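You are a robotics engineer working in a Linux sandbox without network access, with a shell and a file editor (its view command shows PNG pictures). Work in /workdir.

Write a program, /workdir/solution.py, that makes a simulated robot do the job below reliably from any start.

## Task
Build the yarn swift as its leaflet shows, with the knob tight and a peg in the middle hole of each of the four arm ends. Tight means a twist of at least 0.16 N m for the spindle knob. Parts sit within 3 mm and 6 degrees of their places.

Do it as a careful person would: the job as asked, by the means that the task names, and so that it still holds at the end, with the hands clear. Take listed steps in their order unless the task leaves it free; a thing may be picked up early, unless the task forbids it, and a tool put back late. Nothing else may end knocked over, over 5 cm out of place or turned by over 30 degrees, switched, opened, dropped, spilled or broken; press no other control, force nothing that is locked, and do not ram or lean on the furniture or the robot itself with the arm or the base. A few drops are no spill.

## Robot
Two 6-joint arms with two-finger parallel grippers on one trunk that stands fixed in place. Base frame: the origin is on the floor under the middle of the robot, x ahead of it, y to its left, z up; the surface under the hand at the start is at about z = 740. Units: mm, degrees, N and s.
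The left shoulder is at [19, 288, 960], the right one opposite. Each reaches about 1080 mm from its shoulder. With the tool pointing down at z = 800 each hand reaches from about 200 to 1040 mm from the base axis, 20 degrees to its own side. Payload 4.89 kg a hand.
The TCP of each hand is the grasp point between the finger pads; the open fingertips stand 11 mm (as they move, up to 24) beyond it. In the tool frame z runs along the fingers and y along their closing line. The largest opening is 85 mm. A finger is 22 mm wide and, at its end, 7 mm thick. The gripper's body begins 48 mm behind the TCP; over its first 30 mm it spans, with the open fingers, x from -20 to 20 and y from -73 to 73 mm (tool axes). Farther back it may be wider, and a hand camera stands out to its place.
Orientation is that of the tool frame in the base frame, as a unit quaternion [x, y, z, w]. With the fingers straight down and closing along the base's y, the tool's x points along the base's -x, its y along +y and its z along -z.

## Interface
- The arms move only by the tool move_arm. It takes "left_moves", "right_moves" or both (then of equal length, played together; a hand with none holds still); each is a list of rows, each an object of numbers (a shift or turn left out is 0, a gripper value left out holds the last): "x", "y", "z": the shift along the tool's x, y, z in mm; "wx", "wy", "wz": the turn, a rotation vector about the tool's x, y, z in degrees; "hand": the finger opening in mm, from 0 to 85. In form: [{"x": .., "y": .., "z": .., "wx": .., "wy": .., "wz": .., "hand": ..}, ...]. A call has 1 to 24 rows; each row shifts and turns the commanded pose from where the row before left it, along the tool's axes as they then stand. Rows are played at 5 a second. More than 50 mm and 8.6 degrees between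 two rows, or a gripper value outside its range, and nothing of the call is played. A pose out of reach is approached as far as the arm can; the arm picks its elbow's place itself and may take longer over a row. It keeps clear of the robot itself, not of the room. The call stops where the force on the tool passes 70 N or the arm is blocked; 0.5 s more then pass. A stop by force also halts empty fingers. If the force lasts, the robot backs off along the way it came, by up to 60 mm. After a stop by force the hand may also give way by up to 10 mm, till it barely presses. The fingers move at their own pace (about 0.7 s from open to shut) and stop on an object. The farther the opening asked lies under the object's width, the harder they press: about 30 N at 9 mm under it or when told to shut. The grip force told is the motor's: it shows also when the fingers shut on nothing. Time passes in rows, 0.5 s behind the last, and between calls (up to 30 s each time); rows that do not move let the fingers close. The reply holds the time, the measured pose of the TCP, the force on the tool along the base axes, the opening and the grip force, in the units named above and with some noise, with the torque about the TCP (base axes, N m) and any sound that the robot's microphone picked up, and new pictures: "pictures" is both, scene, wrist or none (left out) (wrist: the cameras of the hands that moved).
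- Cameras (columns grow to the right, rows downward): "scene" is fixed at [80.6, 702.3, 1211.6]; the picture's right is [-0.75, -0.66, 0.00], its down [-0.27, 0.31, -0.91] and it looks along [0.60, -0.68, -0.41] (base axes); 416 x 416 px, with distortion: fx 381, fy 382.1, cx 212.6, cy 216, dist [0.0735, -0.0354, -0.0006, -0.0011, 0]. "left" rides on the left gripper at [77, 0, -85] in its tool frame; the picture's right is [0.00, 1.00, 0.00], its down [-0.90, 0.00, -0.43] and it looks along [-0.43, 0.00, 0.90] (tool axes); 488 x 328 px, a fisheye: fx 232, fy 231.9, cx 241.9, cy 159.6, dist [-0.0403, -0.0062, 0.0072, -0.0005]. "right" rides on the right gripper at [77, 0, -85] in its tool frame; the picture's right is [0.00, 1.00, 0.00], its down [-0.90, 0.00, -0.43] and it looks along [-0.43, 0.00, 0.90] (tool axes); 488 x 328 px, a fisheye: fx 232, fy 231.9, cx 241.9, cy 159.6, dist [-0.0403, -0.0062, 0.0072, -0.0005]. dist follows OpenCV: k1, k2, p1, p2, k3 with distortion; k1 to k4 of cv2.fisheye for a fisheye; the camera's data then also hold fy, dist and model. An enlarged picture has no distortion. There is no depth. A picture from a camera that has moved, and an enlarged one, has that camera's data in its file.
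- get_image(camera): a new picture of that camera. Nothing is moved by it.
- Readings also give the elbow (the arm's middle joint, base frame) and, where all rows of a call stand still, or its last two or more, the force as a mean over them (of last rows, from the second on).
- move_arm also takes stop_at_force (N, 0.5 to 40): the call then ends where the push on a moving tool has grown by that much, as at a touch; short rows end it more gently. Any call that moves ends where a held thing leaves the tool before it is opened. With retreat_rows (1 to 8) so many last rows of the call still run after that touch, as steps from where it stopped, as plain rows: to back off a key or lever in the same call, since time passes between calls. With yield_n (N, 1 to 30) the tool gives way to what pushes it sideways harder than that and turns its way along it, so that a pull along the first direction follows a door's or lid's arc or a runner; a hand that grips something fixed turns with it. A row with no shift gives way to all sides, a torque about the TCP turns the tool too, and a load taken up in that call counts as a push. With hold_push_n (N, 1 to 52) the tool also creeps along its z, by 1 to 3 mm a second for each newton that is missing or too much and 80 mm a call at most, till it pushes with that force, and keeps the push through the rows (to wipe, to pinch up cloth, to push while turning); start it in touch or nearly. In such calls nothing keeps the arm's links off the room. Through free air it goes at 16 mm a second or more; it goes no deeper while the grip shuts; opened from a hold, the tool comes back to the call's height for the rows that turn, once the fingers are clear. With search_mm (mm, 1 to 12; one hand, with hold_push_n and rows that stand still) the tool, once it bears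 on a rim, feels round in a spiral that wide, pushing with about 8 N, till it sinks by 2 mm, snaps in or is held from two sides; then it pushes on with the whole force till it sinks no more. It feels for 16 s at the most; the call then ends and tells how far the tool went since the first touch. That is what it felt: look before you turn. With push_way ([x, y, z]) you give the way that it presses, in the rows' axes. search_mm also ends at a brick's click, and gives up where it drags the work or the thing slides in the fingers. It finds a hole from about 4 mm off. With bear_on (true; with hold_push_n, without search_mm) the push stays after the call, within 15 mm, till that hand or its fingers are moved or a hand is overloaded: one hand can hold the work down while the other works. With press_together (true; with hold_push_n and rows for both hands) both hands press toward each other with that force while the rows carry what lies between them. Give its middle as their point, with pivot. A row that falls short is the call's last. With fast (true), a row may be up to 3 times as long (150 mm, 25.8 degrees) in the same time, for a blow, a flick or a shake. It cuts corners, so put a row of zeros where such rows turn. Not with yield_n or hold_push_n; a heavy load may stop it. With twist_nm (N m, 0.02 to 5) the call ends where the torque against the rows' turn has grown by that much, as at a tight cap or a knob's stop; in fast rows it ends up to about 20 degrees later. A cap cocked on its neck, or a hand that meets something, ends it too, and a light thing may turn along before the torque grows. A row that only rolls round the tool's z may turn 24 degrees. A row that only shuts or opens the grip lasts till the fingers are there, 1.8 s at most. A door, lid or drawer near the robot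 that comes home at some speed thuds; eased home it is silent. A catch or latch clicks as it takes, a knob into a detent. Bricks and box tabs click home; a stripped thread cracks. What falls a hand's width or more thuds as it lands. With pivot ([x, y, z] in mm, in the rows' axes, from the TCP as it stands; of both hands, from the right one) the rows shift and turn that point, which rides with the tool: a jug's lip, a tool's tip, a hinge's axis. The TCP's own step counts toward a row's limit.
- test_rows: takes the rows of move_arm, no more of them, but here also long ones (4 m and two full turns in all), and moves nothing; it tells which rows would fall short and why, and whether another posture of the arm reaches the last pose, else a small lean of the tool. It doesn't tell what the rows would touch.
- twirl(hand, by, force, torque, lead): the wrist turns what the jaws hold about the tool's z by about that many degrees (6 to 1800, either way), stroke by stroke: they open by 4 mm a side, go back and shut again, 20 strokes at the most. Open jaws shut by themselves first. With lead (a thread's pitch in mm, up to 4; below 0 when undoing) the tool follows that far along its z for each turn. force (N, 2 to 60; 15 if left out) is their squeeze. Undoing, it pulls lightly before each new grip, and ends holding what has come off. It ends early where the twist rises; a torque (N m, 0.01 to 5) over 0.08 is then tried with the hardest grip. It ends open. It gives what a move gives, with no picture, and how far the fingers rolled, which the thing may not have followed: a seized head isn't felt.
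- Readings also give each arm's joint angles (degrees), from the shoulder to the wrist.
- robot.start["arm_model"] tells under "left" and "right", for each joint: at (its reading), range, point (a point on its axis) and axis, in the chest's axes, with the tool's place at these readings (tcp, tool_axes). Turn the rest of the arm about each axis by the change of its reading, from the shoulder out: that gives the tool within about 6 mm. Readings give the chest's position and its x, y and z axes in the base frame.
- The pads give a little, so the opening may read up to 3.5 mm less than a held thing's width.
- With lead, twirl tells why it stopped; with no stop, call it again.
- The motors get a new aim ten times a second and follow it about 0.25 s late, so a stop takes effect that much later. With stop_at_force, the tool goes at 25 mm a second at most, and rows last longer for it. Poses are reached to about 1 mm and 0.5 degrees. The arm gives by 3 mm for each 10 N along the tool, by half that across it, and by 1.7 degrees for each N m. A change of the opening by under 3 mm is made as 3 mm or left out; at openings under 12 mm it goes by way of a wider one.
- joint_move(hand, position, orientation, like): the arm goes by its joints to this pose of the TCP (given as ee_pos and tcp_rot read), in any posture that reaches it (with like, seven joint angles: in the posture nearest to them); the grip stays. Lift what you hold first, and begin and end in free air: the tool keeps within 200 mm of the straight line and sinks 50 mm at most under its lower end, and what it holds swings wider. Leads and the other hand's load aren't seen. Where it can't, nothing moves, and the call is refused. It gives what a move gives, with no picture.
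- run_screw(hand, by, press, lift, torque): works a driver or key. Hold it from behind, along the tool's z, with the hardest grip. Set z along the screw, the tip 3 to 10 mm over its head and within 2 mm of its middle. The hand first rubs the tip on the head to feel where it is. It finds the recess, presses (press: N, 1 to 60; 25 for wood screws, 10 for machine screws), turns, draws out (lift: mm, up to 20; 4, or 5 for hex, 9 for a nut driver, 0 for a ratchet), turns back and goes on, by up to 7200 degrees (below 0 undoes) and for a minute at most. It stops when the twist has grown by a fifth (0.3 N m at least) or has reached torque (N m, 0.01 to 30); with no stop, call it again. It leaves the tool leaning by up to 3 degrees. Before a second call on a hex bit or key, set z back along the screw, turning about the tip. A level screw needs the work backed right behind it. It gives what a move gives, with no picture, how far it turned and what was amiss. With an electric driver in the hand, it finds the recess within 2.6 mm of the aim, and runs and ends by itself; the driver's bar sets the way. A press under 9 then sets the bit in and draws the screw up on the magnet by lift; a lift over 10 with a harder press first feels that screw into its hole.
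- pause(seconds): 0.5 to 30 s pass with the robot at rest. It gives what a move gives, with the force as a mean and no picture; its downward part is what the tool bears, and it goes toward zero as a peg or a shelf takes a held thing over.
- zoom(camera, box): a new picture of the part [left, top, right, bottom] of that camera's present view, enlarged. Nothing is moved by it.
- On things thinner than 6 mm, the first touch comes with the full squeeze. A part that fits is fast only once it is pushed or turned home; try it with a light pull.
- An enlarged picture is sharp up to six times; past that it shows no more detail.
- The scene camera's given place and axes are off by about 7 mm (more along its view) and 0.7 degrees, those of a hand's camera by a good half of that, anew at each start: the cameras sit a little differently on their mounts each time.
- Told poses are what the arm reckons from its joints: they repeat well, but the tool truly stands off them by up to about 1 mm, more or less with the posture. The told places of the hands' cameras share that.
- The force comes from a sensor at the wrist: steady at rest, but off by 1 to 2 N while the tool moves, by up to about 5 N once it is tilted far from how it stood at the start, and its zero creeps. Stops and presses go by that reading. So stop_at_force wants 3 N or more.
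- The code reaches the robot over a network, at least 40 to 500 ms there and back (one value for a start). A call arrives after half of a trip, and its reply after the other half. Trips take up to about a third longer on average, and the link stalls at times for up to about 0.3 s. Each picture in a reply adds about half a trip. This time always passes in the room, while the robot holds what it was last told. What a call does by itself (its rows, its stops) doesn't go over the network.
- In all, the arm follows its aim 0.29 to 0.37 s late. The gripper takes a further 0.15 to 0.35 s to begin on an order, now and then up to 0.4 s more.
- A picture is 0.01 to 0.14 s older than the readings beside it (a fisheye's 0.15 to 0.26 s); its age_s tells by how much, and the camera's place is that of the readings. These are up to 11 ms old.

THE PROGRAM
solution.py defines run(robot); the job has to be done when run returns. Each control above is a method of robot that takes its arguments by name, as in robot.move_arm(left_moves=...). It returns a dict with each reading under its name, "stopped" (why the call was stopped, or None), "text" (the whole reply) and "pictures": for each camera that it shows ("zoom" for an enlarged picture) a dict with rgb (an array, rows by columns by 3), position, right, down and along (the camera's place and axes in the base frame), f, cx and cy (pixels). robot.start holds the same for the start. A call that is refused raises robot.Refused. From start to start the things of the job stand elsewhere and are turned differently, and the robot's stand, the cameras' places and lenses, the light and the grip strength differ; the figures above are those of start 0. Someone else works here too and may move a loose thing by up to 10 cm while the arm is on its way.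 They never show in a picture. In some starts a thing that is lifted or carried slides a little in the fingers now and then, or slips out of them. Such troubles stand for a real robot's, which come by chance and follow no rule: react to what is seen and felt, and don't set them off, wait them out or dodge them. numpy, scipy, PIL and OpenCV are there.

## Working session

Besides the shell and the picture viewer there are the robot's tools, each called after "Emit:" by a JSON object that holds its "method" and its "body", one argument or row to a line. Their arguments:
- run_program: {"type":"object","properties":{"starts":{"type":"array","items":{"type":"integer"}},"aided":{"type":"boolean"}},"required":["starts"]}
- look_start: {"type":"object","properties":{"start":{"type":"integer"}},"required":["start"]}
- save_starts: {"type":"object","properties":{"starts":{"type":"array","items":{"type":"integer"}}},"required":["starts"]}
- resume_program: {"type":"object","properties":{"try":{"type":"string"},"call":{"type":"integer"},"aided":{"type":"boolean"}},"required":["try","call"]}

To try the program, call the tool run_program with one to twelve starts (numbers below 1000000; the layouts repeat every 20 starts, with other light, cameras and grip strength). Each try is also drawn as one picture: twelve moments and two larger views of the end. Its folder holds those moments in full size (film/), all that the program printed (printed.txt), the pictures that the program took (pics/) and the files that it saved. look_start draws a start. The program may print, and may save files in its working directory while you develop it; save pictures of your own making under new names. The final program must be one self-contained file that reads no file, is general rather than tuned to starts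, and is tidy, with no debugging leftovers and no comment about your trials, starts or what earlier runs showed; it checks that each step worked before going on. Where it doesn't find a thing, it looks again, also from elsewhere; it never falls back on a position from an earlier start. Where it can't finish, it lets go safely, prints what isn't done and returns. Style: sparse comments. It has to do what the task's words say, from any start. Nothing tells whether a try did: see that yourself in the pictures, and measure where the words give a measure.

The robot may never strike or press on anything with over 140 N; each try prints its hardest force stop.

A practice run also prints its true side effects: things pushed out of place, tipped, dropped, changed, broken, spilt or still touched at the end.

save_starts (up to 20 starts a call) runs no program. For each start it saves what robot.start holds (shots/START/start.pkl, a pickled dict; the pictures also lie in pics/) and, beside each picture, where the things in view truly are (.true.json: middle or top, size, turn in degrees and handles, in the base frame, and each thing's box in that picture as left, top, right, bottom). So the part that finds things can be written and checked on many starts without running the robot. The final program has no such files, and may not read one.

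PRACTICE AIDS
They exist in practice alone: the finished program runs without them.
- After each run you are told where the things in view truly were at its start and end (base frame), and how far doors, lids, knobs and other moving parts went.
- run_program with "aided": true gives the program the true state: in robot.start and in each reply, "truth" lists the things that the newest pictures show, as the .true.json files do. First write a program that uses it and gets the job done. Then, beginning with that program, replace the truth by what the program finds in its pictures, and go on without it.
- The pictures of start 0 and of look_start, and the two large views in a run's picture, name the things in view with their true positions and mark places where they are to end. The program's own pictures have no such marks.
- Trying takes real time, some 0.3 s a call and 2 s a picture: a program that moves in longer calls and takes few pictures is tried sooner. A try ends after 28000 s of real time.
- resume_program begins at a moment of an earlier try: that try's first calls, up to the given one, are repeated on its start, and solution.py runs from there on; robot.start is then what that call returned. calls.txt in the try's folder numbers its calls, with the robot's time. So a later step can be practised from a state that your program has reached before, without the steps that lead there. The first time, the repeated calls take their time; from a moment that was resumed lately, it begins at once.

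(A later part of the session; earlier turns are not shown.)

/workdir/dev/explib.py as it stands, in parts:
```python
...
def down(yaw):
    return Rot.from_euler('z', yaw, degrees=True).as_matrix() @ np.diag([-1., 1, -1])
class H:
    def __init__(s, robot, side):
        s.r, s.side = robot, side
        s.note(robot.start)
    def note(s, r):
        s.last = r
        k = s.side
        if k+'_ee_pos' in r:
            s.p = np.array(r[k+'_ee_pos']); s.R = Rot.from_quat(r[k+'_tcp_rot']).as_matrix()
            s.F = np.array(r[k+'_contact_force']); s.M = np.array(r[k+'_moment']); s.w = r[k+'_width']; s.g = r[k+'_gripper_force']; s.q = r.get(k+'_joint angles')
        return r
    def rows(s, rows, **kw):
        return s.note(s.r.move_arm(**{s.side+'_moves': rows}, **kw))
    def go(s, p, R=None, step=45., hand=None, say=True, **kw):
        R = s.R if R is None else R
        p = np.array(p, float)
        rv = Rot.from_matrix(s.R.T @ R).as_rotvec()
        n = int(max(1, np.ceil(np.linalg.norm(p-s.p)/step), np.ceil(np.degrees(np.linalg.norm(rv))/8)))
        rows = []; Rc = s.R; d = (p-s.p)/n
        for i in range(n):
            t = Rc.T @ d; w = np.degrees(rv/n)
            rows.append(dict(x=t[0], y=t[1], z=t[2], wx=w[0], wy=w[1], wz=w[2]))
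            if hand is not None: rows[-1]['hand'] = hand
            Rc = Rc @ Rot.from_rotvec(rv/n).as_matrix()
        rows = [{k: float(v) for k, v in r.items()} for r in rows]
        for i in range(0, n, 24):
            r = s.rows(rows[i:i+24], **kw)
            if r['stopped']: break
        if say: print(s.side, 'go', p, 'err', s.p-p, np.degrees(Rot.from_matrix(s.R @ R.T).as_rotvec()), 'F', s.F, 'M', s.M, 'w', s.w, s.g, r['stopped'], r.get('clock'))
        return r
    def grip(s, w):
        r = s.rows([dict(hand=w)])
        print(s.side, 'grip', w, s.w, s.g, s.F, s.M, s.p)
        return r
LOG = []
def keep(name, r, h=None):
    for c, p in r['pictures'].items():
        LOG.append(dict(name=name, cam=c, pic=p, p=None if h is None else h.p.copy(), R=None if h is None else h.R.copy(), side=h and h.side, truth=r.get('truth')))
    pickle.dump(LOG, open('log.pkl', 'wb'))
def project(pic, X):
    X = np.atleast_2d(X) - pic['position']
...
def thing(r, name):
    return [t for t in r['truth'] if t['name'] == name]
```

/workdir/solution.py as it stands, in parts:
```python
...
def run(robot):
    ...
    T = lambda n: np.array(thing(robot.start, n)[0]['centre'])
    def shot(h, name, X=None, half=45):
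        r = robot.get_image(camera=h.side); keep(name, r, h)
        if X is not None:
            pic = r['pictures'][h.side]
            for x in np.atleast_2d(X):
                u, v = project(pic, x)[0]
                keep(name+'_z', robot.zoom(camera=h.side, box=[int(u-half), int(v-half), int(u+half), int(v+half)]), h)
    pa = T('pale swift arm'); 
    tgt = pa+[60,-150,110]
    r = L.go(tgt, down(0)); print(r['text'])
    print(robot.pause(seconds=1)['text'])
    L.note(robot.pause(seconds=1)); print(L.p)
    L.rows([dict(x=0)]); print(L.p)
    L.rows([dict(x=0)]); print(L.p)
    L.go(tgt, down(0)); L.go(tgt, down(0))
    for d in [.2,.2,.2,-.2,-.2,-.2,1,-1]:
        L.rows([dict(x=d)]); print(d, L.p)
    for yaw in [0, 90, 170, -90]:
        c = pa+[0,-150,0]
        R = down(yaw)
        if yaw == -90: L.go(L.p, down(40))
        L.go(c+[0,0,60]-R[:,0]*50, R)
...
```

```bash
cd /workdir; head -c 5200 runs/004_start0/printed.txt; cat > dev/mosaic.py <<'E'
import sys,pickle,cv2,numpy as np
def mosaic(ims,names,cols=4,size=488):
    out=[]
    for im,n in zip(ims,names):
        s=size/max(im.shape[:2]); im=cv2.resize(im,None,fx=s,fy=s,interpolation=cv2.INTER_AREA if s<1 else cv2.INTER_CUBIC)
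        c=np.zeros((size,size,3),np.uint8); c[:im.shape[0],:im.shape[1]]=im[:size,:size]
        cv2.putText(c,str(n),(4,16),0,.5,(0,255,0),1); out.append(c)
    while len(out)%cols: out.append(np.zeros_like(out[0]))
    return np.vstack([np.hstack(out[i:i+cols]) for i in range(0,len(out),cols)])
if __name__=='__main__':
    L=pickle.load(open(sys.argv[1],'rb'))
    if len(sys.argv)>2: L=[l for l in L if eval(sys.argv[2],dict(n=l['name'],cam=l['cam']))]
    cv2.imwrite('/workdir/m.png',mosaic([l['pic']['rgb'][:,:,::-1].copy() for l in L],[l['name'] for l in L]))
E
python3 dev/mosaic.py runs/004_start0/log.pkl "cam=='zoom'"
```

```text
[{'name': 'spindle foot', 'centre': [786.0, 3.0, 790.0], 'size': [260.0, 40.0, 78.0], 'yaw': 80.0, 'tilt': 0, 'foot_top_z': [751.0, 829.0]}, {'name': 'cross foot', 'centre': [677.0, 273.0, 760.0], 'size': [260.0, 40.0, 18.0], 'yaw': 92.0, 'tilt': 0, 'foot_top_z': [751.0, 769.0]}, {'name': 'bearing collar', 'centre': [597.0, 314.0, 766.0], 'size': [32.0, 32.0, 30.0], 'yaw': 39.0, 'tilt': 0, 'foot_top_z': [751.0, 781.0]}]
left go [586.  98. 869.] err [-0.3 -0.3  0.4] [0. 0. 0.] F [-0.8 -0.4  1.2] M [ 0.04 -0.13  0.  ] w 85.2 0.1 None 1.5
clock: 1.5
left_ee_pos: [585.7, 97.7, 869.4]
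left_tcp_rot: [0.0, 1.0, 0.0, 0.0]
left_contact_force: [-0.8, -0.4, 1.2]
left_moment: [0.04, -0.13, 0.0]
left_width: 85.2
left_gripper_force: 0.1
left_joint angles: [19.0, 25.8, 0.0, 100.3, 126.1, 90.0, 19.0]
left_elbow: [233.0, 353.0, 1343.0]
right_ee_pos: [506.1, -328.4, 1061.8]
right_tcp_rot: [0.001, 1.0, -0.003, 0.002]
right_contact_force: [0.2, -0.1, -0.2]
right_moment: [0.02, 0.02, 0.01]
right_width: 85.2
right_gripper_force: 0.0
right_joint angles: [-5.3, -6.7, 0.0, 108.3, 101.8, 90.3, -5.3]
right_elbow: [11.1, -408.0, 1381.8]
left joints allow a turn about the tool's z of: [190.0, -150.0]
chest position: [-0.0, -0.1, 960.2]
chest axes: [[1.0, -0.0001, 0.0], [0.0001, 1.0, 0.0], [0.0, 0.0, 1.0]]
clock: 3.1
left_ee_pos: [586.0, 97.6, 869.0]
left_tcp_rot: [0.0, 1.0, 0.0, 0.001]
left_contact_force: [-0.6, -0.1, 1.4]
left_mean force: [-0.55, -0.11, 1.33]
left_moment: [0.01, -0.09, 0.01]
left_width: 85.2
left_gripper_force: 0.0
left_joint angles: [19.0, 25.9, 0.0, 100.3, 126.3, 90.0, 19.0]
left_elbow: [233.0, 353.1, 1341.8]
right_ee_pos: [506.1, -328.4, 1061.8]
right_tcp_rot: [0.001, 1.0, -0.003, 0.002]
right_contact_force: [0.0, 0.0, -0.4]
right_mean force: [0.02, -0.09, -0.03]
right_moment: [0.0, -0.01, 0.01]
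right_width: 85.2
right_gripper_force: 0.0
right_joint angles: [-5.3, -6.7, 0.0, 108.3, 101.8, 90.3, -5.3]
right_elbow: [11.1, -408.0, 1381.8]
chest position: [-0.0, -0.1, 960.2]
chest axes: [[1.0, 0.0, 0.0], [0.0, 1.0, 0.0], [0.0, 0.0, 1.0]]
[586.   97.6 868.9]
[586.   97.6 868.9]
[586.   97.6 868.9]
left go [586.  98. 869.] err [ 0.  -0.4 -0.1] [ 0.   -0.11  0.  ] F [-0.6 -0.1  1.5] M [ 0.01 -0.1   0.01] w 85.2 0.1 None 7.5
left go [586.  98. 869.] err [0.1 0.8 0. ] [-0.11 -0.11  0.  ] F [-1.3  0.3  0.6] M [-0.05 -0.18  0.01] w 85.2 0.2 None 8.5
0.2 [586.1  98.6 868.9]
0.2 [586.1  98.6 868.9]
0.2 [586.1  98.6 868.9]
-0.2 [586.1  98.6 868.9]
-0.2 [586.1  98.6 868.9]
-0.2 [586.1  98.6 868.9]
1 [584.6  98.8 869. ]
-1 [586.   98.8 869. ]
left go [576.  98. 819.] err [ 0.2 -0.2  0.7] [0.   0.46 0.  ] F [-0.4  0.2  1.4] M [-0.02 -0.06  0.01] w 85.2 0.2 None 17.3
left go [576.  98. 819.] err [-0.1 -0.1 -0.4] [-0.11 -0.23  0.  ] F [-0.8 -0.1  1.2] M [ 0.02 -0.11  0.  ] w 85.2 0.1 None 18.3
left go [526. 148. 819.] err [-0.7  0.1  0.1] [-0.   -0.16 -0.16] F [-0.5  1.   1.3] M [-0.12 -0.05  0.  ] w 85.2 0.1 None 21.7
left go [526. 148. 819.] err [ 0.4 -0.9  0.4] [0.   0.32 0.32] F [-0.5  0.2  1.1] M [-0.04 -0.08  0.  ] w 85.2 0.0 None 22.6
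left go [476.76 106.68 819.  ] err [ 9.44  9.52 -0.5 ] [ -0.23   0.02 -15.29] F [0.8 0.9 0.9] M [-0.13  0.11  0.  ] w 85.2 0.1 None 25.4
left go [476.76 106.68 819.  ] err [ 9.44  9.52 -0.5 ] [ -0.22   0.13 -15.29] F [0.6 1.  0.9] M [-0.14  0.09 -0.01] w 85.2 0.0 None 26.4
left go [486.2 116.2 818.5] err [-0.1  0.   0.1] [ 0.15 -0.07  0.13] F [-0.3  0.8  1.3] M [-0.12 -0.03 -0.01] w 85.2 0.0 None 30.4
left go [526.  48. 819.] err [ 0.3  0.3 -0.3] [-0.16 -0.   -0.  ] F [-0.5 -0.2  1.5] M [ 0.03 -0.06  0.01] w 85.2 0.1 None 34.5
left go [526.  48. 819.] err [ 0.4  0.4 -0.3] [-0.16 -0.    0.08] F [-0.5  0.   1. ] M [-0.01 -0.06  0.  ] w 85.2 0.0 None 35.5
left go [603. 248. 819.] err [-0.1 -0.4  0.1] [ 0.    0.11 -0.11] F [-0.2 -0.5  0.8] M [ 0.06 -0.05  0.  ] w 85.2 0.1 None 38.9
left go [602.9 247.6 879.1] err [-0.7 -0.1 -0.2] [-0.   -0.11 -0.  ] F [-0.5  1.   0.5] M [-0.15 -0.07 -0.01] w 85.2 0.1 None 40.3
left go [647. 314. 826.] err [0.  0.5 0.1] [-0.11  0.23 -0.11] F [-0.2 -0.7  1.4] M [ 0.09 -0.04 -0.01] w 85.2 0.1 None 41.6
left go [727. 273. 820.] err [ 0.7 -0.4  0.6] [ 0.23 -0.23  0.34] F [-0.4  0.3  1.9] M [-0.07 -0.06  0.01] w 85.2 0.1 None 43.2
left go [727.7 272.6 920.6] err [-0.3  0.  -0.4] [-0.11 -0.12  0.11] F [-0.3 -0.4  0.9] M [ 0.07 -0.04 -0.02] w 85.2 0.0 None 44.8
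right go [ 506.1 -228.3 1061.8] err [-0.4  0.8  0. ] [-0.   -0.11  0.  ] F [0.1 0.1 0.6] M [0.01 0.   0.  ] w 85.2 0.0 None 46.3
right go [806.   3. 880.] err [-1.  -0.8 -0.2] [ 0.11  0.23 -0.11] F [-0.2  0.2  0.4] M [-0.03 -0.04  0.  ] w 85.2 0.1 None 49.1
right go [716.   3. 850.] err [ 1.5 -0.2 -0.1] [-0.11 -0.34 -0.11] F [0.9 0.1 0.3] M [-0.01  0.12  0.  ] w 85.2 0.0 None 50.9
right go [707. -95. 854.] err [-0.5  0.3  0.4] [0.11 0.34 0.34] F [0.  0.4 0.3] M [-0.04  0.    0.02] w 85.2 0.0 None 52.8
right go [706.5 -94.7 934.4] err [ 0.3  0.3 -0.5] [-0.11 -0.    0.  ] F [0.2 0.  0.2] M [ 0.01  0.02 -0.01] w 85.2 0.0 None 54.2
right go [ 721. -243.  920.] err [-0.9 -0.1 -0.2] [ 0.11 -0.34 -0.23] F [0.1 0.4 0.3] M [-0.08  0.    0.01] w 85.2 0.0 None 55.7
```

View /workdir/m.png

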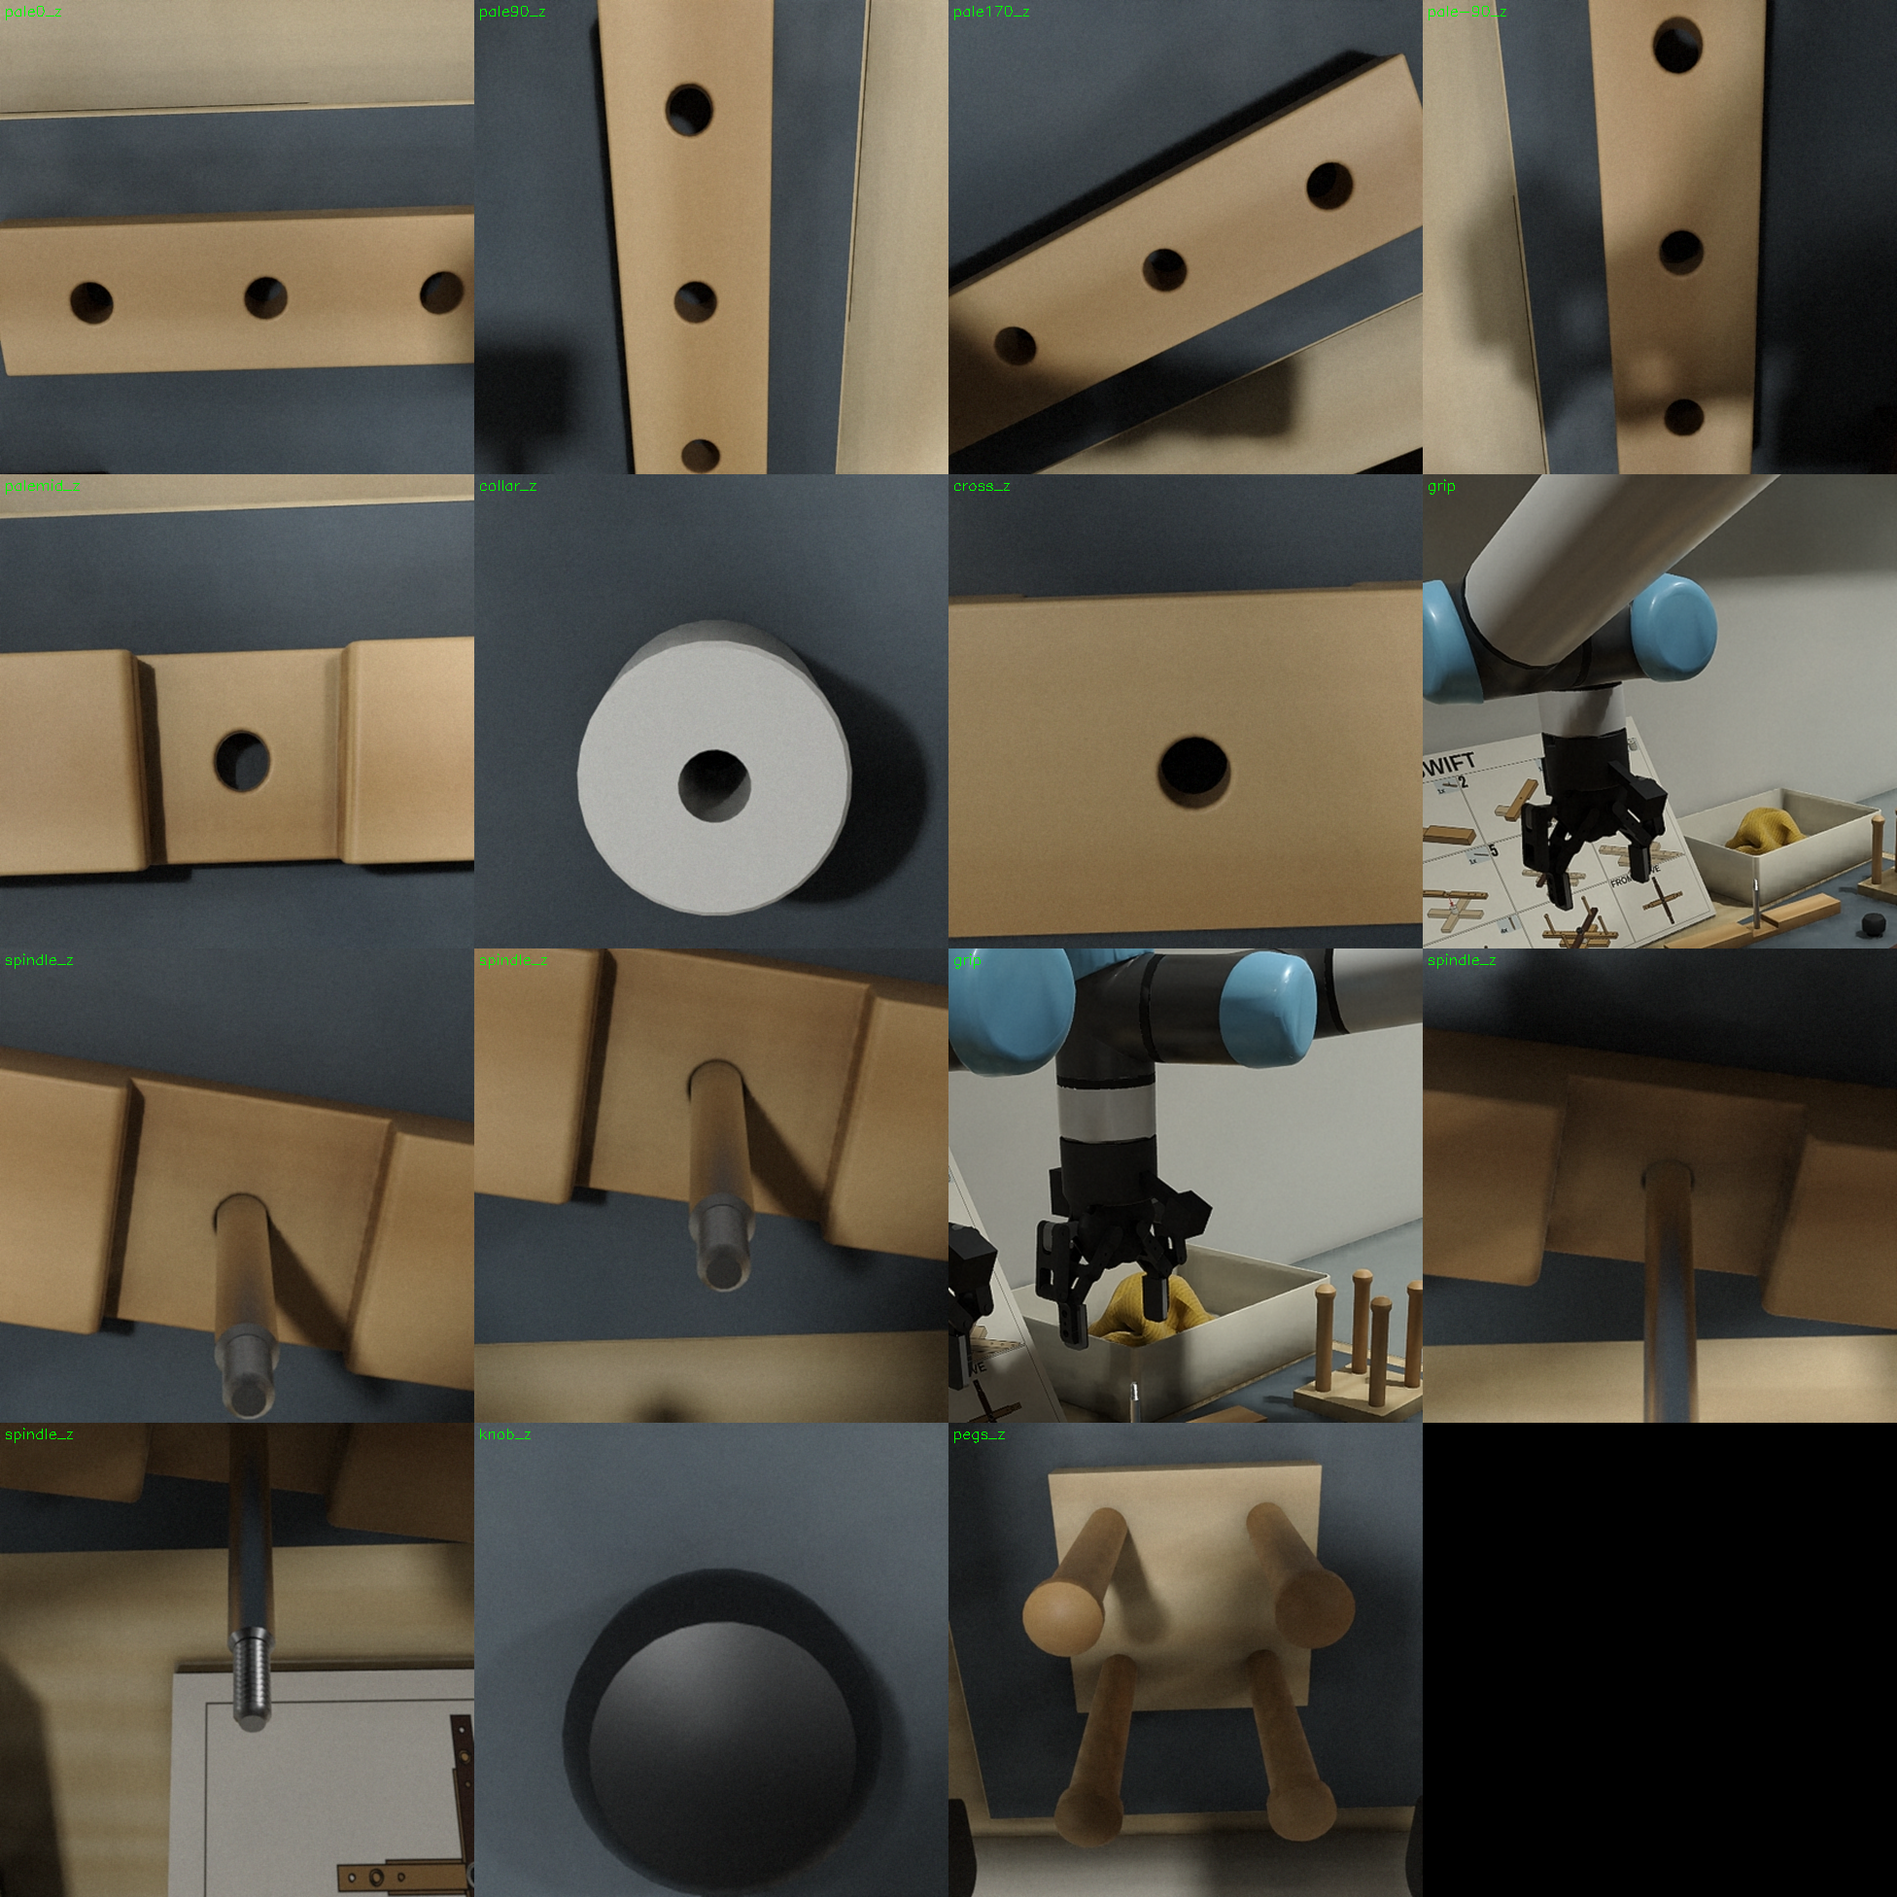

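```bash
cd /workdir; cat dev/explib.py > solution.py; cat >> solution.py <<'E'
def run(robot):
    L, Rr = H(robot,'left'), H(robot,'right')
    L.go([650,150,880], down(20))
    def P(): 
        return L.p.copy()
    def ang(): return np.degrees(Rot.from_matrix(L.R @ down(20).T).as_rotvec())
    for ax in 'xyz':
      for d in [.2,.35,.5,.8]:
        p0=P(); o=[]
        for i in range(6):
            L.rows([{ax:d}]); o.append((down(20).T@(P()-p0))['xyz'.index(ax)])
        for i in range(6):
            L.rows([{ax:-d}]); o.append((down(20).T@(P()-p0))['xyz'.index(ax)])
        print(ax,d,np.array(o), down(20).T@(P()-p0), ang())
    print('closed sums')
    p0=P()
    for i in range(8):
        L.rows([dict(x=30,y=10)]); a=down(20).T@(P()-p0)
        L.rows([dict(x=-30,y=-10)]); b=down(20).T@(P()-p0)
        L.note(robot.pause(seconds=1)); print(a,b,down(20).T@(P()-p0), ang())
    print('slow')
    for i in range(4):
        L.rows([dict(x=1,y=.3)]*10); a=down(20).T@(P()-p0)
        L.rows([dict(x=-1,y=-.3)]*10+[dict(x=0)]*5); b=down(20).T@(P()-p0)
        L.note(robot.pause(seconds=1)); print(a,b,down(20).T@(P()-p0), ang())
    print('descent')
    for k in range(2):
      p0=P()
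      for i in range(10):
        L.rows([dict(z=1)]*4); print(down(20).T@(P()-p0), ang(), L.F)
      L.rows([dict(z=-40)]); print(down(20).T@(P()-p0), ang())
    print('descent sf')
    p0=P()
    for i in range(5):
        L.rows([dict(z=2)]*4, stop_at_force=4); print(down(20).T@(P()-p0), ang(), L.F)
    for w in [60,40,20,10,0,30]:
        L.grip(w)
E
```

```text
(no output)
```

Emit:
{"method": "run_program", "body": {
  "starts": [0]
}}

```text
start 0: the program ran to its end; ended at 249 s after 214 calls; force stops 0; side effects: none; picture: runs/005_start0/film.png
truly, at the start (base frame, mm): spindle foot middle [786.0, 3.0, 790.0], turned 80.0 degrees; cross foot middle [677.0, 273.0, 760.0], turned 92.0 degrees; bearing collar middle [597.0, 314.0, 766.0], turned 39.0 degrees; pale swift arm middle [526.0, 248.0, 759.0], turned -89.0 degrees; dark swift arm middle [595.0, -135.0, 759.0], turned -89.0 degrees; swift peg middle [691.0, -213.0, 810.0], turned -89.0 degrees; swift peg middle [692.0, -273.0, 810.0], turned -89.0 degrees; swift peg middle [751.0, -212.0, 810.0], turned -89.0 degrees; swift peg middle [752.0, -272.0, 810.0], turned -89.0 degrees; spindle knob middle [667.0, -95.0, 764.0], turned -16.0 degrees; swift board middle [665.0, 61.0, 753.0], turned -89.0 degrees
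truly, at the end (base frame, mm): spindle foot middle [786.0, 3.0, 790.0], turned 80.0 degrees; cross foot middle [677.0, 273.0, 760.0], turned 92.0 degrees; bearing collar middle [597.0, 314.0, 766.0], turned 39.0 degrees; pale swift arm middle [526.0, 248.0, 759.0], turned -89.0 degrees; dark swift arm middle [595.0, -135.0, 759.0], turned -89.0 degrees; swift peg middle [691.0, -213.0, 810.0], turned -89.0 degrees; swift peg middle [692.0, -273.0, 810.0], turned -89.0 degrees; swift peg middle [751.0, -212.0, 810.0], turned -89.0 degrees; swift peg middle [752.0, -272.0, 810.0], turned -89.0 degrees; spindle knob middle [667.0, -95.0, 764.0], turned -16.0 degrees; swift board middle [665.0, 61.0, 753.0], turned -89.0 degrees; swift leaflet middle [981.0, 193.0, 873.0], turned -89.0 degrees
.2   0.25  0.1 ] [-0.02  0.11  0.17]
[29.67 10.59  0.6 ] [-0.04  0.41  0.5 ] [0.11 0.57 0.4 ] [-0.02  0.11  0.17]
[30.21 10.57  0.4 ] [0.39 0.68 0.7 ] [0.49 0.71 0.5 ] [-0.02  0.11  0.17]
[30.34 10.51  0.4 ] [0.17 0.7  0.4 ] [0.23 0.83 0.2 ] [-0.02  0.11  0.17]
slow
[9.88 3.28 0.1 ] [ 0.26  0.73 -0.2 ] [ 0.26  0.73 -0.1 ] [-0.02  0.11  0.17]
[10.36  2.81 -0.1 ] [0.03 0.22 0.5 ] [0.03 0.22 0.5 ] [-0.02  0.11  0.17]
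[9.88 3.28 0.4 ] [0.11 0.57 0.1 ] [0.11 0.57 0.2 ] [-0.02  0.11  0.17]
[10.16  3.38  0.3 ] [0.12 0.26 0.  ] [0.12 0.26 0.  ] [-0.02  0.11  0.17]
descent
[-0.06 -0.13  4.2 ] [-0.02  0.11  0.17] [ 0.1 -0.3  1. ]
[-0.31 -0.32  8.3 ] [-0.02  0.11  0.17] [ 0.6 -0.2  0.8]
[-0.15  0.69 12.4 ] [-0.02  0.11  0.17] [ 0.9 -0.3  0.9]
[-0.26  0.44 16.5 ] [-0.02  0.11  0.17] [0.7 0.3 1. ]
[-0.16  0.15 20.3 ] [-0.02  0.11  0.17] [ 0.5 -0.4  0.7]
[-0.1   0.28 24.1 ] [-0.02  0.11  0.17] [0.3 0.2 0.2]
[-0.04  0.41 28.1 ] [-0.02  0.11  0.17] [0.7 0.7 1.2]
[-0.23  0.34 32.1 ] [-0.02  0.11  0.17] [-0.4 -0.3  0.9]
[-0.48  0.15 36.1 ] [-0.02  0.11  0.17] [ 0.8 -0.6  1.2]
[-0.16  0.15 40.1 ] [-0.02  0.11  0.17] [ 0.2 -0.4  0.5]
[0.05 0.44 0.4 ] [-0.02  0.11  0.17]
[-0.18 -0.38  4.  ] [-0.02  0.11  0.17] [0.2 0.1 1.2]
[-0.38 -0.14  8.  ] [-0.02  0.11  0.17] [-0.1 -0.2  0.9]
[-0.5  -0.39 12.  ] [-0.02  0.11  0.17] [ 0.5 -0.2  0.3]
[-0.27 -0.42 15.8 ] [-0.02  0.11  0.17] [-0.5  0.1  0.3]
[-0.4  -0.36 20.1 ] [-0.02  0.11  0.17] [0.6 0.  0.8]
[-0.43 -0.58 24.4 ] [-0.02  0.11  0.17] [ 1.  -0.3  1.1]
[-0.05 -0.44 27.9 ] [-0.02  0.11  0.17] [0.5 0.2 0.8]
[-0.08 -0.67 31.7 ] [-0.02  0.11  0.17] [0.1 0.  1. ]
[-0.15 -0.48 35.4 ] [-0.02  0.11  0.17] [0.3 0.2 0.9]
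[-0.33 -0.55 39.8 ] [-0.02  0.11  0.17] [ 0.1 -0.2  1.1]
[-0.05 -0.44 -0.3 ] [-0.02  0.11  0.17]
descent sf
[-0.22  0.03  7.9 ] [-0.02  0.11  0.17] [0.4 0.  0.9]
[ 0.03  0.22 16.2 ] [-0.02  0.11  0.17] [0.4 0.  0. ]
[ 0.03 -0.09 24.4 ] [-0.02  0.11  0.17] [0.4 0.2 0.6]
[ 0.06  0.13 32.2 ] [-0.02  0.11  0.17] [0.6 0.8 0.8]
[-0.03 -0.22 40.  ] [-0.02  0.11  0.17] [0.2 0.8 1.4]
left grip 60 60.5 0.1 [0.3 1.2 1.3] [-0.17  0.04  0.  ] [650.  149.5 840. ]
left grip 40 40.3 0.0 [0.3 1.  1.3] [-0.15  0.05  0.01] [650.  149.5 840. ]
left grip 20 20.5 0.1 [0.6 0.6 1.4] [-0.08  0.08  0.01] [650.  149.5 840. ]
left grip 10 10.5 0.0 [0.5 0.5 1.2] [-0.08  0.08  0.01] [650.  149.5 840. ]
left grip 0 0.0 22.1 [0.8 0.7 1. ] [-0.1   0.11  0.01] [650.  149.5 840. ]
left grip 30 30.1 0.1 [0.5 1.  1.6] [-0.15  0.07  0.  ] [650.  149.5 840. ]
```

```bash
cd /workdir; cat $(ls -d runs/* | tail -1)/printed.txt
```

```text
left go [650. 150. 880.] err [-0.2 -0.1 -0.2] [-0.02  0.11  0.04] F [-0.4 -0.2  0.4] M [ 0.02 -0.06  0.02] w 85.2 0.0 None 1.6
x 0.2 [-0.2  -0.2   0.83  0.73  0.73  0.73  0.73  0.73  0.73  0.73 -0.29 -0.29] [-0.29  0.21 -0.1 ] [-0.02  0.11  0.17]
x 0.35 [0.   1.03 1.03 1.12 1.03 1.83 1.83 0.83 0.92 0.92 0.26 0.42] [ 0.42 -0.27 -0.1 ] [-0.02  0.11  0.17]
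x 0.5 [ 0.    0.83  0.67  1.73  1.6   3.    1.85  1.85  1.5   0.73  0.73 -0.23] [-0.23  0.34  0.2 ] [-0.02  0.11  0.17]
x 0.8 [ 1.03  1.03  2.08  3.46  4.2   4.84  3.94  3.02  3.05  1.79  0.8  -0.09] [-0.09 -0.03  0.  ] [-0.02  0.11  0.17]
y 0.2 [-0.09 -0.09 -0.09 -0.09  0.86  0.86  0.86  0.86 -0.03 -0.03 -0.03 -0.03] [-0.09 -0.03  0.  ] [-0.02  0.11  0.17]
y 0.35 [0.   0.   0.   0.77 0.71 0.71 0.71 0.71 0.71 0.01 0.07 0.07] [0.19 0.07 0.1 ] [-0.02  0.11  0.17]
y 0.5 [ 0.    0.55  0.58  1.83  1.67  2.67  1.73  1.73  0.81  0.68 -0.28 -0.03] [-0.09 -0.03 -0.2 ] [-0.02  0.11  0.17]
y 0.8 [0.   0.73 2.14 2.97 2.97 4.49 3.14 3.42 2.49 1.11 0.5  0.47] [-0.17  0.47  0.1 ] [-0.02  0.11  0.17]
z 0.2 [ 0.   0.   0.   0.9  0.7  0.7  0.7  0.7  0.7  0.7 -0.3 -0.3] [-0.24 -0.51 -0.3 ] [-0.02  0.11  0.17]
z 0.35 [0.  1.  1.1 1.  1.  2.1 2.1 1.2 1.2 1.2 0.2 0.2] [ 0.13 -0.06  0.2 ] [-0.02  0.11  0.17]
z 0.5 [0.  0.9 0.9 2.  2.  2.9 2.9 2.1 2.1 1.  1.  0. ] [ 0.04 -0.41  0.  ] [-0.02  0.11  0.17]
z 0.8 [ 1.   2.1  2.7  2.7  3.5  4.9  3.7  3.6  2.6  1.7  0.7 -0.2] [ 0.29 -0.21 -0.2 ] [-0.02  0.11  0.17]
closed sums
[30.42 10.86  0.2 ] [0.08 0.67 0.7 ] [0.08 0.67 0.5 ] [-0.02  0.11  0.17]
[30.39 10.64 -0.1 ] [-0.23  0.34  0.8 ] [-0.14  0.38  0.6 ] [-0.02  0.11  0.17]
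[29.87 10.34  0.1 ] [0.2  0.61 0.5 ] [0.3  0.64 0.4 ] [-0.02  0.11  0.17]
[29.9  10.24  0.2 ] [0.02 0.54 0.7 ] [-0.02  0.63  0.4 ] [-0.02  0.11  0.17]
[29.74 10.4   0.6 ] [-0.1   0.28  0.4 ] [-0.2   0.25  0.1 ] [-0.02  0.11  0.17]
[29.67 10.59  0.6 ] [-0.04  0.41  0.5 ] [0.11 0.57 0.4 ] [-0.02  0.11  0.17]
[30.21 10.57  0.4 ] [0.39 0.68 0.7 ] [0.49 0.71 0.5 ] [-0.02  0.11  0.17]
[30.34 10.51  0.4 ] [0.17 0.7  0.4 ] [0.23 0.83 0.2 ] [-0.02  0.11  0.17]
slow
[9.88 3.28 0.1 ] [ 0.26  0.73 -0.2 ] [ 0.26  0.73 -0.1 ] [-0.02  0.11  0.17]
[10.36  2.81 -0.1 ] [0.03 0.22 0.5 ] [0.03 0.22 0.5 ] [-0.02  0.11  0.17]
[9.88 3.28 0.4 ] [0.11 0.57 0.1 ] [0.11 0.57 0.2 ] [-0.02  0.11  0.17]
[10.16  3.38  0.3 ] [0.12 0.26 0.  ] [0.12 0.26 0.  ] [-0.02  0.11  0.17]
descent
[-0.06 -0.13  4.2 ] [-0.02  0.11  0.17] [ 0.1 -0.3  1. ]
[-0.31 -0.32  8.3 ] [-0.02  0.11  0.17] [ 0.6 -0.2  0.8]
[-0.15  0.69 12.4 ] [-0.02  0.11  0.17] [ 0.9 -0.3  0.9]
[-0.26  0.44 16.5 ] [-0.02  0.11  0.17] [0.7 0.3 1. ]
[-0.16  0.15 20.3 ] [-0.02  0.11  0.17] [ 0.5 -0.4  0.7]
[-0.1   0.28 24.1 ] [-0.02  0.11  0.17] [0.3 0.2 0.2]
[-0.04  0.41 28.1 ] [-0.02  0.11  0.17] [0.7 0.7 1.2]
[-0.23  0.34 32.1 ] [-0.02  0.11  0.17] [-0.4 -0.3  0.9]
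[-0.48  0.15 36.1 ] [-0.02  0.11  0.17] [ 0.8 -0.6  1.2]
[-0.16  0.15 40.1 ] [-0.02  0.11  0.17] [ 0.2 -0.4  0.5]
[0.05 0.44 0.4 ] [-0.02  0.11  0.17]
[-0.18 -0.38  4.  ] [-0.02  0.11  0.17] [0.2 0.1 1.2]
[-0.38 -0.14  8.  ] [-0.02  0.11  0.17] [-0.1 -0.2  0.9]
[-0.5  -0.39 12.  ] [-0.02  0.11  0.17] [ 0.5 -0.2  0.3]
[-0.27 -0.42 15.8 ] [-0.02  0.11  0.17] [-0.5  0.1  0.3]
[-0.4  -0.36 20.1 ] [-0.02  0.11  0.17] [0.6 0.  0.8]
[-0.43 -0.58 24.4 ] [-0.02  0.11  0.17] [ 1.  -0.3  1.1]
[-0.05 -0.44 27.9 ] [-0.02  0.11  0.17] [0.5 0.2 0.8]
[-0.08 -0.67 31.7 ] [-0.02  0.11  0.17] [0.1 0.  1. ]
[-0.15 -0.48 35.4 ] [-0.02  0.11  0.17] [0.3 0.2 0.9]
[-0.33 -0.55 39.8 ] [-0.02  0.11  0.17] [ 0.1 -0.2  1.1]
[-0.05 -0.44 -0.3 ] [-0.02  0.11  0.17]
descent sf
[-0.22  0.03  7.9 ] [-0.02  0.11  0.17] [0.4 0.  0.9]
[ 0.03  0.22 16.2 ] [-0.02  0.11  0.17] [0.4 0.  0. ]
[ 0.03 -0.09 24.4 ] [-0.02  0.11  0.17] [0.4 0.2 0.6]
[ 0.06  0.13 32.2 ] [-0.02  0.11  0.17] [0.6 0.8 0.8]
[-0.03 -0.22 40.  ] [-0.02  0.11  0.17] [0.2 0.8 1.4]
left grip 60 60.5 0.1 [0.3 1.2 1.3] [-0.17  0.04  0.  ] [650.  149.5 840. ]
left grip 40 40.3 0.0 [0.3 1.  1.3] [-0.15  0.05  0.01] [650.  149.5 840. ]
left grip 20 20.5 0.1 [0.6 0.6 1.4] [-0.08  0.08  0.01] [650.  149.5 840. ]
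left grip 10 10.5 0.0 [0.5 0.5 1.2] [-0.08  0.08  0.01] [650.  149.5 840. ]
left grip 0 0.0 22.1 [0.8 0.7 1. ] [-0.1   0.11  0.01] [650.  149.5 840. ]
left grip 30 30.1 0.1 [0.5 1.  1.6] [-0.15  0.07  0.  ] [650.  149.5 840. ]
```

```bash
cd /workdir; cat > dev/v0.py <<'E'
import numpy as np, cv2, pickle
from scipy.spatial.transform import Rotation as Rot
from scipy.optimize import least_squares
from scipy.ndimage import map_coordinates, gaussian_filter
np.set_printoptions(precision=2, suppress=True, linewidth=200)
class V:
    def __init__(s,pic,cal=np.zeros(6)):
        s.pic=pic; s.rgb=pic['rgb']; s.set(cal)
    def set(s,cal):
        pic=s.pic
        A=np.array([pic['right'],pic['down'],pic['along']]).T
        s.pos=pic['position']+A@cal[:3]; s.A=A@Rot.from_rotvec(np.radians(cal[3:])).as_matrix(); return s
    def project(s,X):
        pic=s.pic
        c=(np.asarray(X,float)-s.pos)@s.A
        if pic.get('model')=='fisheye':
            r=np.hypot(c[...,0],c[...,1]); t=np.arctan2(r,c[...,2]); k=pic['dist']
            q=t*(1+k[0]*t**2+k[1]*t**4+k[2]*t**6+k[3]*t**8)/np.maximum(r,1e-9)
        else: q=1/c[...,2]
        return np.stack([pic['cx']+pic['f']*c[...,0]*q,pic['cy']+pic.get('fy',pic['f'])*c[...,1]*q],-1)
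    def plane(s,o,a,b,ha,hb,res):
        i,j=np.meshgrid(np.arange(-ha,ha,res),np.arange(-hb,hb,res))
        uv=s.project(np.array(o)+i[...,None]*np.array(a)+j[...,None]*np.array(b)).astype(np.float32)
        return cv2.remap(s.rgb,uv[...,0],uv[...,1],cv2.INTER_CUBIC)
    def on(s,uv,z):
        pic=s.pic; uv=np.atleast_2d(uv)
        d=np.c_[(uv[:,0]-pic['cx'])/pic['f'],(uv[:,1]-pic['cy'])/pic['f'],np.ones(len(uv))]@s.A.T
        return s.pos+d*((z-s.pos[2])/d[:,2])[:,None]
E
cat > dev/cal0.py <<'E'
from v0 import *
L=pickle.load(open('/workdir/runs/004_start0/log.pkl','rb'))
Z=[l for l in L if l['cam']=='zoom' and l['name'].startswith('pale') and 'mid' not in l['name']]
k=1952/1932
seeds=[[(94,308),(271,303),(450,298)],[(219,112),(225,307),(231,464)],[(68,352),(220,275),(388,189)],[(259,46),(263,257),(266,425)]]
obs=[]
for l,ss in zip(Z,seeds):
    v=V(l['pic']); g=gaussian_filter(np.log(v.rgb[...,0]+8.),1)
    for s in ss:
        c=np.array(s)*k
        a=np.linspace(0,2*np.pi,60,endpoint=False); r=np.arange(10,36,.25)
        P=c+r[None,:,None]*np.stack([np.cos(a),np.sin(a)],1)[:,None]
        g=gaussian_filter(v.rgb[...,0].astype(float),1)
        pr=map_coordinates(g,[P[...,1],P[...,0]],order=1,mode='nearest'); i=np.argmax(np.gradient(pr,axis=1),1)
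        q=P[np.arange(60),i]; W=v.on(q,767)
        f=least_squares(lambda p:np.hypot(*(W[:,:2]-p[:2]).T)-p[2],[*W[:,:2].mean(0),4],loss='soft_l1',f_scale=.1)
        print(l['name'],f.x,np.std(f.fun), v.pos)
        obs.append((v,int(round((f.x[1]-98)/35))+1,v.project([*f.x[:2],767]),q))
def res(p,full=False):
    o=[]
    for v,j,uv,q in obs:
        v.set(p[:6]); o.append(v.on(uv,767)[0,:2]-p[6+2*j:8+2*j])
    return np.ravel(o)
f=least_squares(res,[0]*6+[528,63,528,98,528,133]); print(f.x); print(f.fun.reshape(-1,2))
for v,j,uv,q in obs:
    W=v.on(q,767); print(np.median(np.hypot(*(W[:,:2]-v.on(uv,767)[0,:2]).T)),end=' ')
E
cd dev; python3 cal0.py
```

```text
pale0_z [533.18  67.55   4.43] 0.05647652263382964 [499.   97.8 902.6]
pale0_z [532.15 103.58   4.41] 0.06546904729308299 [499.   97.8 902.6]
pale0_z [531.05 139.59   4.45] 0.04116055679357161 [499.   97.8 902.6]
pale90_z [530.15  69.41   4.42] 0.05888967343962903 [527.3  70.1 903.7]
pale90_z [529.14 105.45   4.41] 0.052090768293147995 [527.3  70.1 903.7]
pale90_z [528.12 141.49   4.42] 0.05858511046603475 [527.3  70.1 903.7]
pale170_z [525.97 139.35   4.41] 0.0655095547424677 [556.1  83.  902.6]
pale170_z [526.97 103.39   4.42] 0.04728985883944589 [556.1  83.  902.6]
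pale170_z [528.    67.43   4.43] 0.037270563051197 [556.1  83.  902.6]
pale-90_z [528.87 136.73   4.37] 0.03962865582836135 [526.3 125.3 902.5]
pale-90_z [529.91 100.81   4.4 ] 0.05842586784244318 [526.3 125.3 902.5]
pale-90_z [530.93  64.78   4.45] 0.07854861302468676 [526.3 125.3 902.5]
[  2.8   -2.7   -1.54  -0.29  -2.33   4.29 528.03  66.78 530.06 102.88 532.06 138.96]
[[ 0.14  0.03]
 [ 0.13  0.05]
 [ 0.05  0.01]
 [-0.08 -0.11]
 [-0.04 -0.11]
 [ 0.01  0.01]
 [ 0.    0.  ]
 [-0.02 -0.04]
 [ 0.02  0.05]
 [-0.06 -0.03]
 [-0.06  0.1 ]
 [-0.08  0.04]]
4.451729789024271 4.424494535965975 4.457646113163351 4.440125572542167 4.425135134691717 4.439884881591618 4.426681332254404 4.441075082922709 4.435690496269919 4.372774301332338 4.421000074643988 4.467342078612061 
```

```bash
cd /workdir; python3 - <<'E'
s=open('dev/explib.py').read()
a=s.index('class H:'); b=s.index('LOG = []')
s=s[:a]+'''class H:
    def __init__(s, robot, side):
        s.r, s.side = robot, side
        s.note(robot.start); s.sync()
    def sync(s):
        s.cp, s.cR = s.p.copy(), s.R.copy()
    def note(s, r):
        s.last = r
        k = s.side
        if k+'_ee_pos' in r:
            s.p = np.array(r[k+'_ee_pos']); s.R = Rot.from_quat(r[k+'_tcp_rot']).as_matrix()
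            s.F = np.array(r[k+'_contact_force']); s.M = np.array(r[k+'_moment']); s.w = r[k+'_width']; s.g = r[k+'_gripper_force']; s.q = r.get(k+'_joint angles')
        return r
    def extra(s, r):
        return [l for l in r['text'].split('\\n') if not l.startswith(('left','right','chest','clock'))]
    def rows(s, rows, **kw):
        return s.note(s.r.move_arm(**{s.side+'_moves': rows}, **kw))
    def go(s, p, R=None, step=45., hand=None, say=True, free=True, **kw):
        R = s.cR if R is None else R
        p = np.array(p, float)
        rv = Rot.from_matrix(s.cR.T @ R).as_rotvec()
        th = np.linalg.norm(rv); j = s.q[6]*(1 if s.side=='left' else 1)
        if abs(j - np.degrees(rv[2])) > 178: rv = rv*(1-2*np.pi/th)
        n = int(max(1, np.ceil(np.linalg.norm(p-s.cp)/step), np.ceil(np.degrees(np.linalg.norm(rv))/8)))
        rows = []; Rc = s.cR; d = (p-s.cp)/n
        for i in range(n):
            t = Rc.T @ d; w = np.degrees(rv/n)
            rows.append(dict(x=t[0], y=t[1], z=t[2], wx=w[0], wy=w[1], wz=w[2]))
            if hand is not None: rows[-1]['hand'] = hand
            Rc = Rc @ Rot.from_rotvec(rv/n).as_matrix()
        rows = [{k: float(v) for k, v in r.items()} for r in rows]
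        for i in range(0, n, 24):
            r = s.rows(rows[i:i+24], **kw)
            if r['stopped']: break
        s.cp, s.cR = p, R
        if say: print(s.side, 'go', p, 'err', s.p-p, np.degrees(Rot.from_matrix(s.R @ R.T).as_rotvec()), 'F', s.F, 'M', s.M, 'w', s.w, s.g, 'j7', s.q[6], r['stopped'], r.get('clock'), s.extra(r))
        if r['stopped'] or np.linalg.norm(s.p-p) > 3 and free: s.sync()
        elif free:
            s.cp = p+.3*(s.p-p); s.cR = Rot.from_rotvec(.4*Rot.from_matrix(s.R@R.T).as_rotvec()).as_matrix()@R
        return r
    def grip(s, w):
        r = s.rows([dict(hand=w)])
        print(s.side, 'grip', w, s.w, s.g, s.F, s.M, s.p)
        return r
'''+s[b:]+'''
def shot(h, name, X=None, half=45):
    r = h.r.get_image(camera=h.side); keep(name, r, h)
    if X is not None:
        pic = r['pictures'][h.side]
        for x in np.atleast_2d(X):
            u, v = project(pic, x)[0]
            keep(name+'_z', h.r.zoom(camera=h.side, box=[int(max(0,u-half)), int(max(0,v-half)), int(min(488,u+half)), int(min(328,v+half))]), h)
    return r
def side(robot, name, X, half=35):
    pic = robot.start['pictures']['scene'] if 'scene' in robot.start['pictures'] else robot.get_image(camera='scene')['pictures']['scene']
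    u, v = project(pic, X)[0]
    r = robot.zoom(camera='scene', box=[int(max(0,u-half)), int(max(0,v-half)), int(min(416,u+half)), int(min(416,v+half))]); keep(name, r)
    return r
def say_truth(robot, *names):
    r = robot.get_image(camera='scene')
    for t in r['truth']:
        if t['name'] in names: print('   TRUTH', t)
    return r
Z = np.array([0,0,1.])
'''
open('dev/explib.py','w').write(s)
E
cat dev/explib.py > solution.py; cat >> solution.py <<'E'
def run(robot):
    L, Rr = H(robot,'left'), H(robot,'right')
    def TT(n):
        t = thing(robot.get_image(camera='scene'), n)[0]
        return np.array(t['centre']), t['yaw']
    def near(y, to=0): return (y-to+90)%180-90+to
    C = np.array([725., 40, 0]); Y = 45
    def pick(h, name, off, w, tcpz, yaw=None):
        c, y = TT(name); R = down(near(y, 0) if yaw is None else yaw)
        g = c - off*R[:,0]; g[2] = tcpz
        h.go([*h.cp[:2], 930]); h.go([*g[:2], 930], R, hand=w+14); h.go(g+45*Z, R); shot(h, name+' above', c, 60)
        h.go(g, R, step=15); h.grip(w-12); shot(h, name+' held0', c, 80)
        h.go(g+15*Z, R, step=8); h.go([*g[:2], 885], R)
        return tcpz
    def put(h, name, off, w, yaw, z):
        R = down(yaw); g = C - off*R[:,0]
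        h.go(g+885*Z, R); h.go(g+865*Z, R); h.go(g+865*Z, R)
        shot(h, name+' held1', h.p+off*R[:,0]-8*Z, 80); side(robot, name, C+830*Z)
        for zz in list(np.arange(857, 825, -5))+list(np.arange(z+15, z-2, -4)):
            r = h.go(g+zz*Z, R, step=2.5, stop_at_force=5, free=False)
            if r['stopped'] or h.F[2] > 6: break
        side(robot, name, C+800*Z)
        h.grip(w+12); h.go(h.cp+90*Z); say_truth(robot, name, 'spindle foot'); shot(h, name+' done', C+790*Z, 60)
    h = Rr
    pick(h, 'spindle foot', 36, 40, 777)
    R = down(Y); g = C-36*R[:,0]
    h.go(g+800*Z, R); h.go(g+780*Z, R, step=10); h.go(g+776*Z, R, step=1, free=False); h.grip(54); h.go(g+900*Z); shot(h, 'spindle placed', C+790*Z, 60)
    h.go([600,-330,950], down(0))
    c, Y = TT('spindle foot'); C[:2] = c[:2]; Y = near(Y, 45); print(C, Y)
    h = L
    pick(h, 'cross foot', 36, 40, 777); put(h, 'cross foot', 36, 40, Y-90, 777)
    c, y = TT('spindle foot'); C[:2] = c[:2]
    pick(h, 'bearing collar', 0, 32, 782, 0); put(h, 'bearing collar', 0, 32, 0, 800)
    pick(h, 'pale swift arm', 32, 30, 777); put(h, 'pale swift arm', 32, 30, Y, 825)
    h.go([550,330,950], down(0))
    h = Rr
    pick(h, 'dark swift arm', 32, 30, 777); put(h, 'dark swift arm', 32, 30, Y-90, 825)
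E
```

```text
(no output)
```

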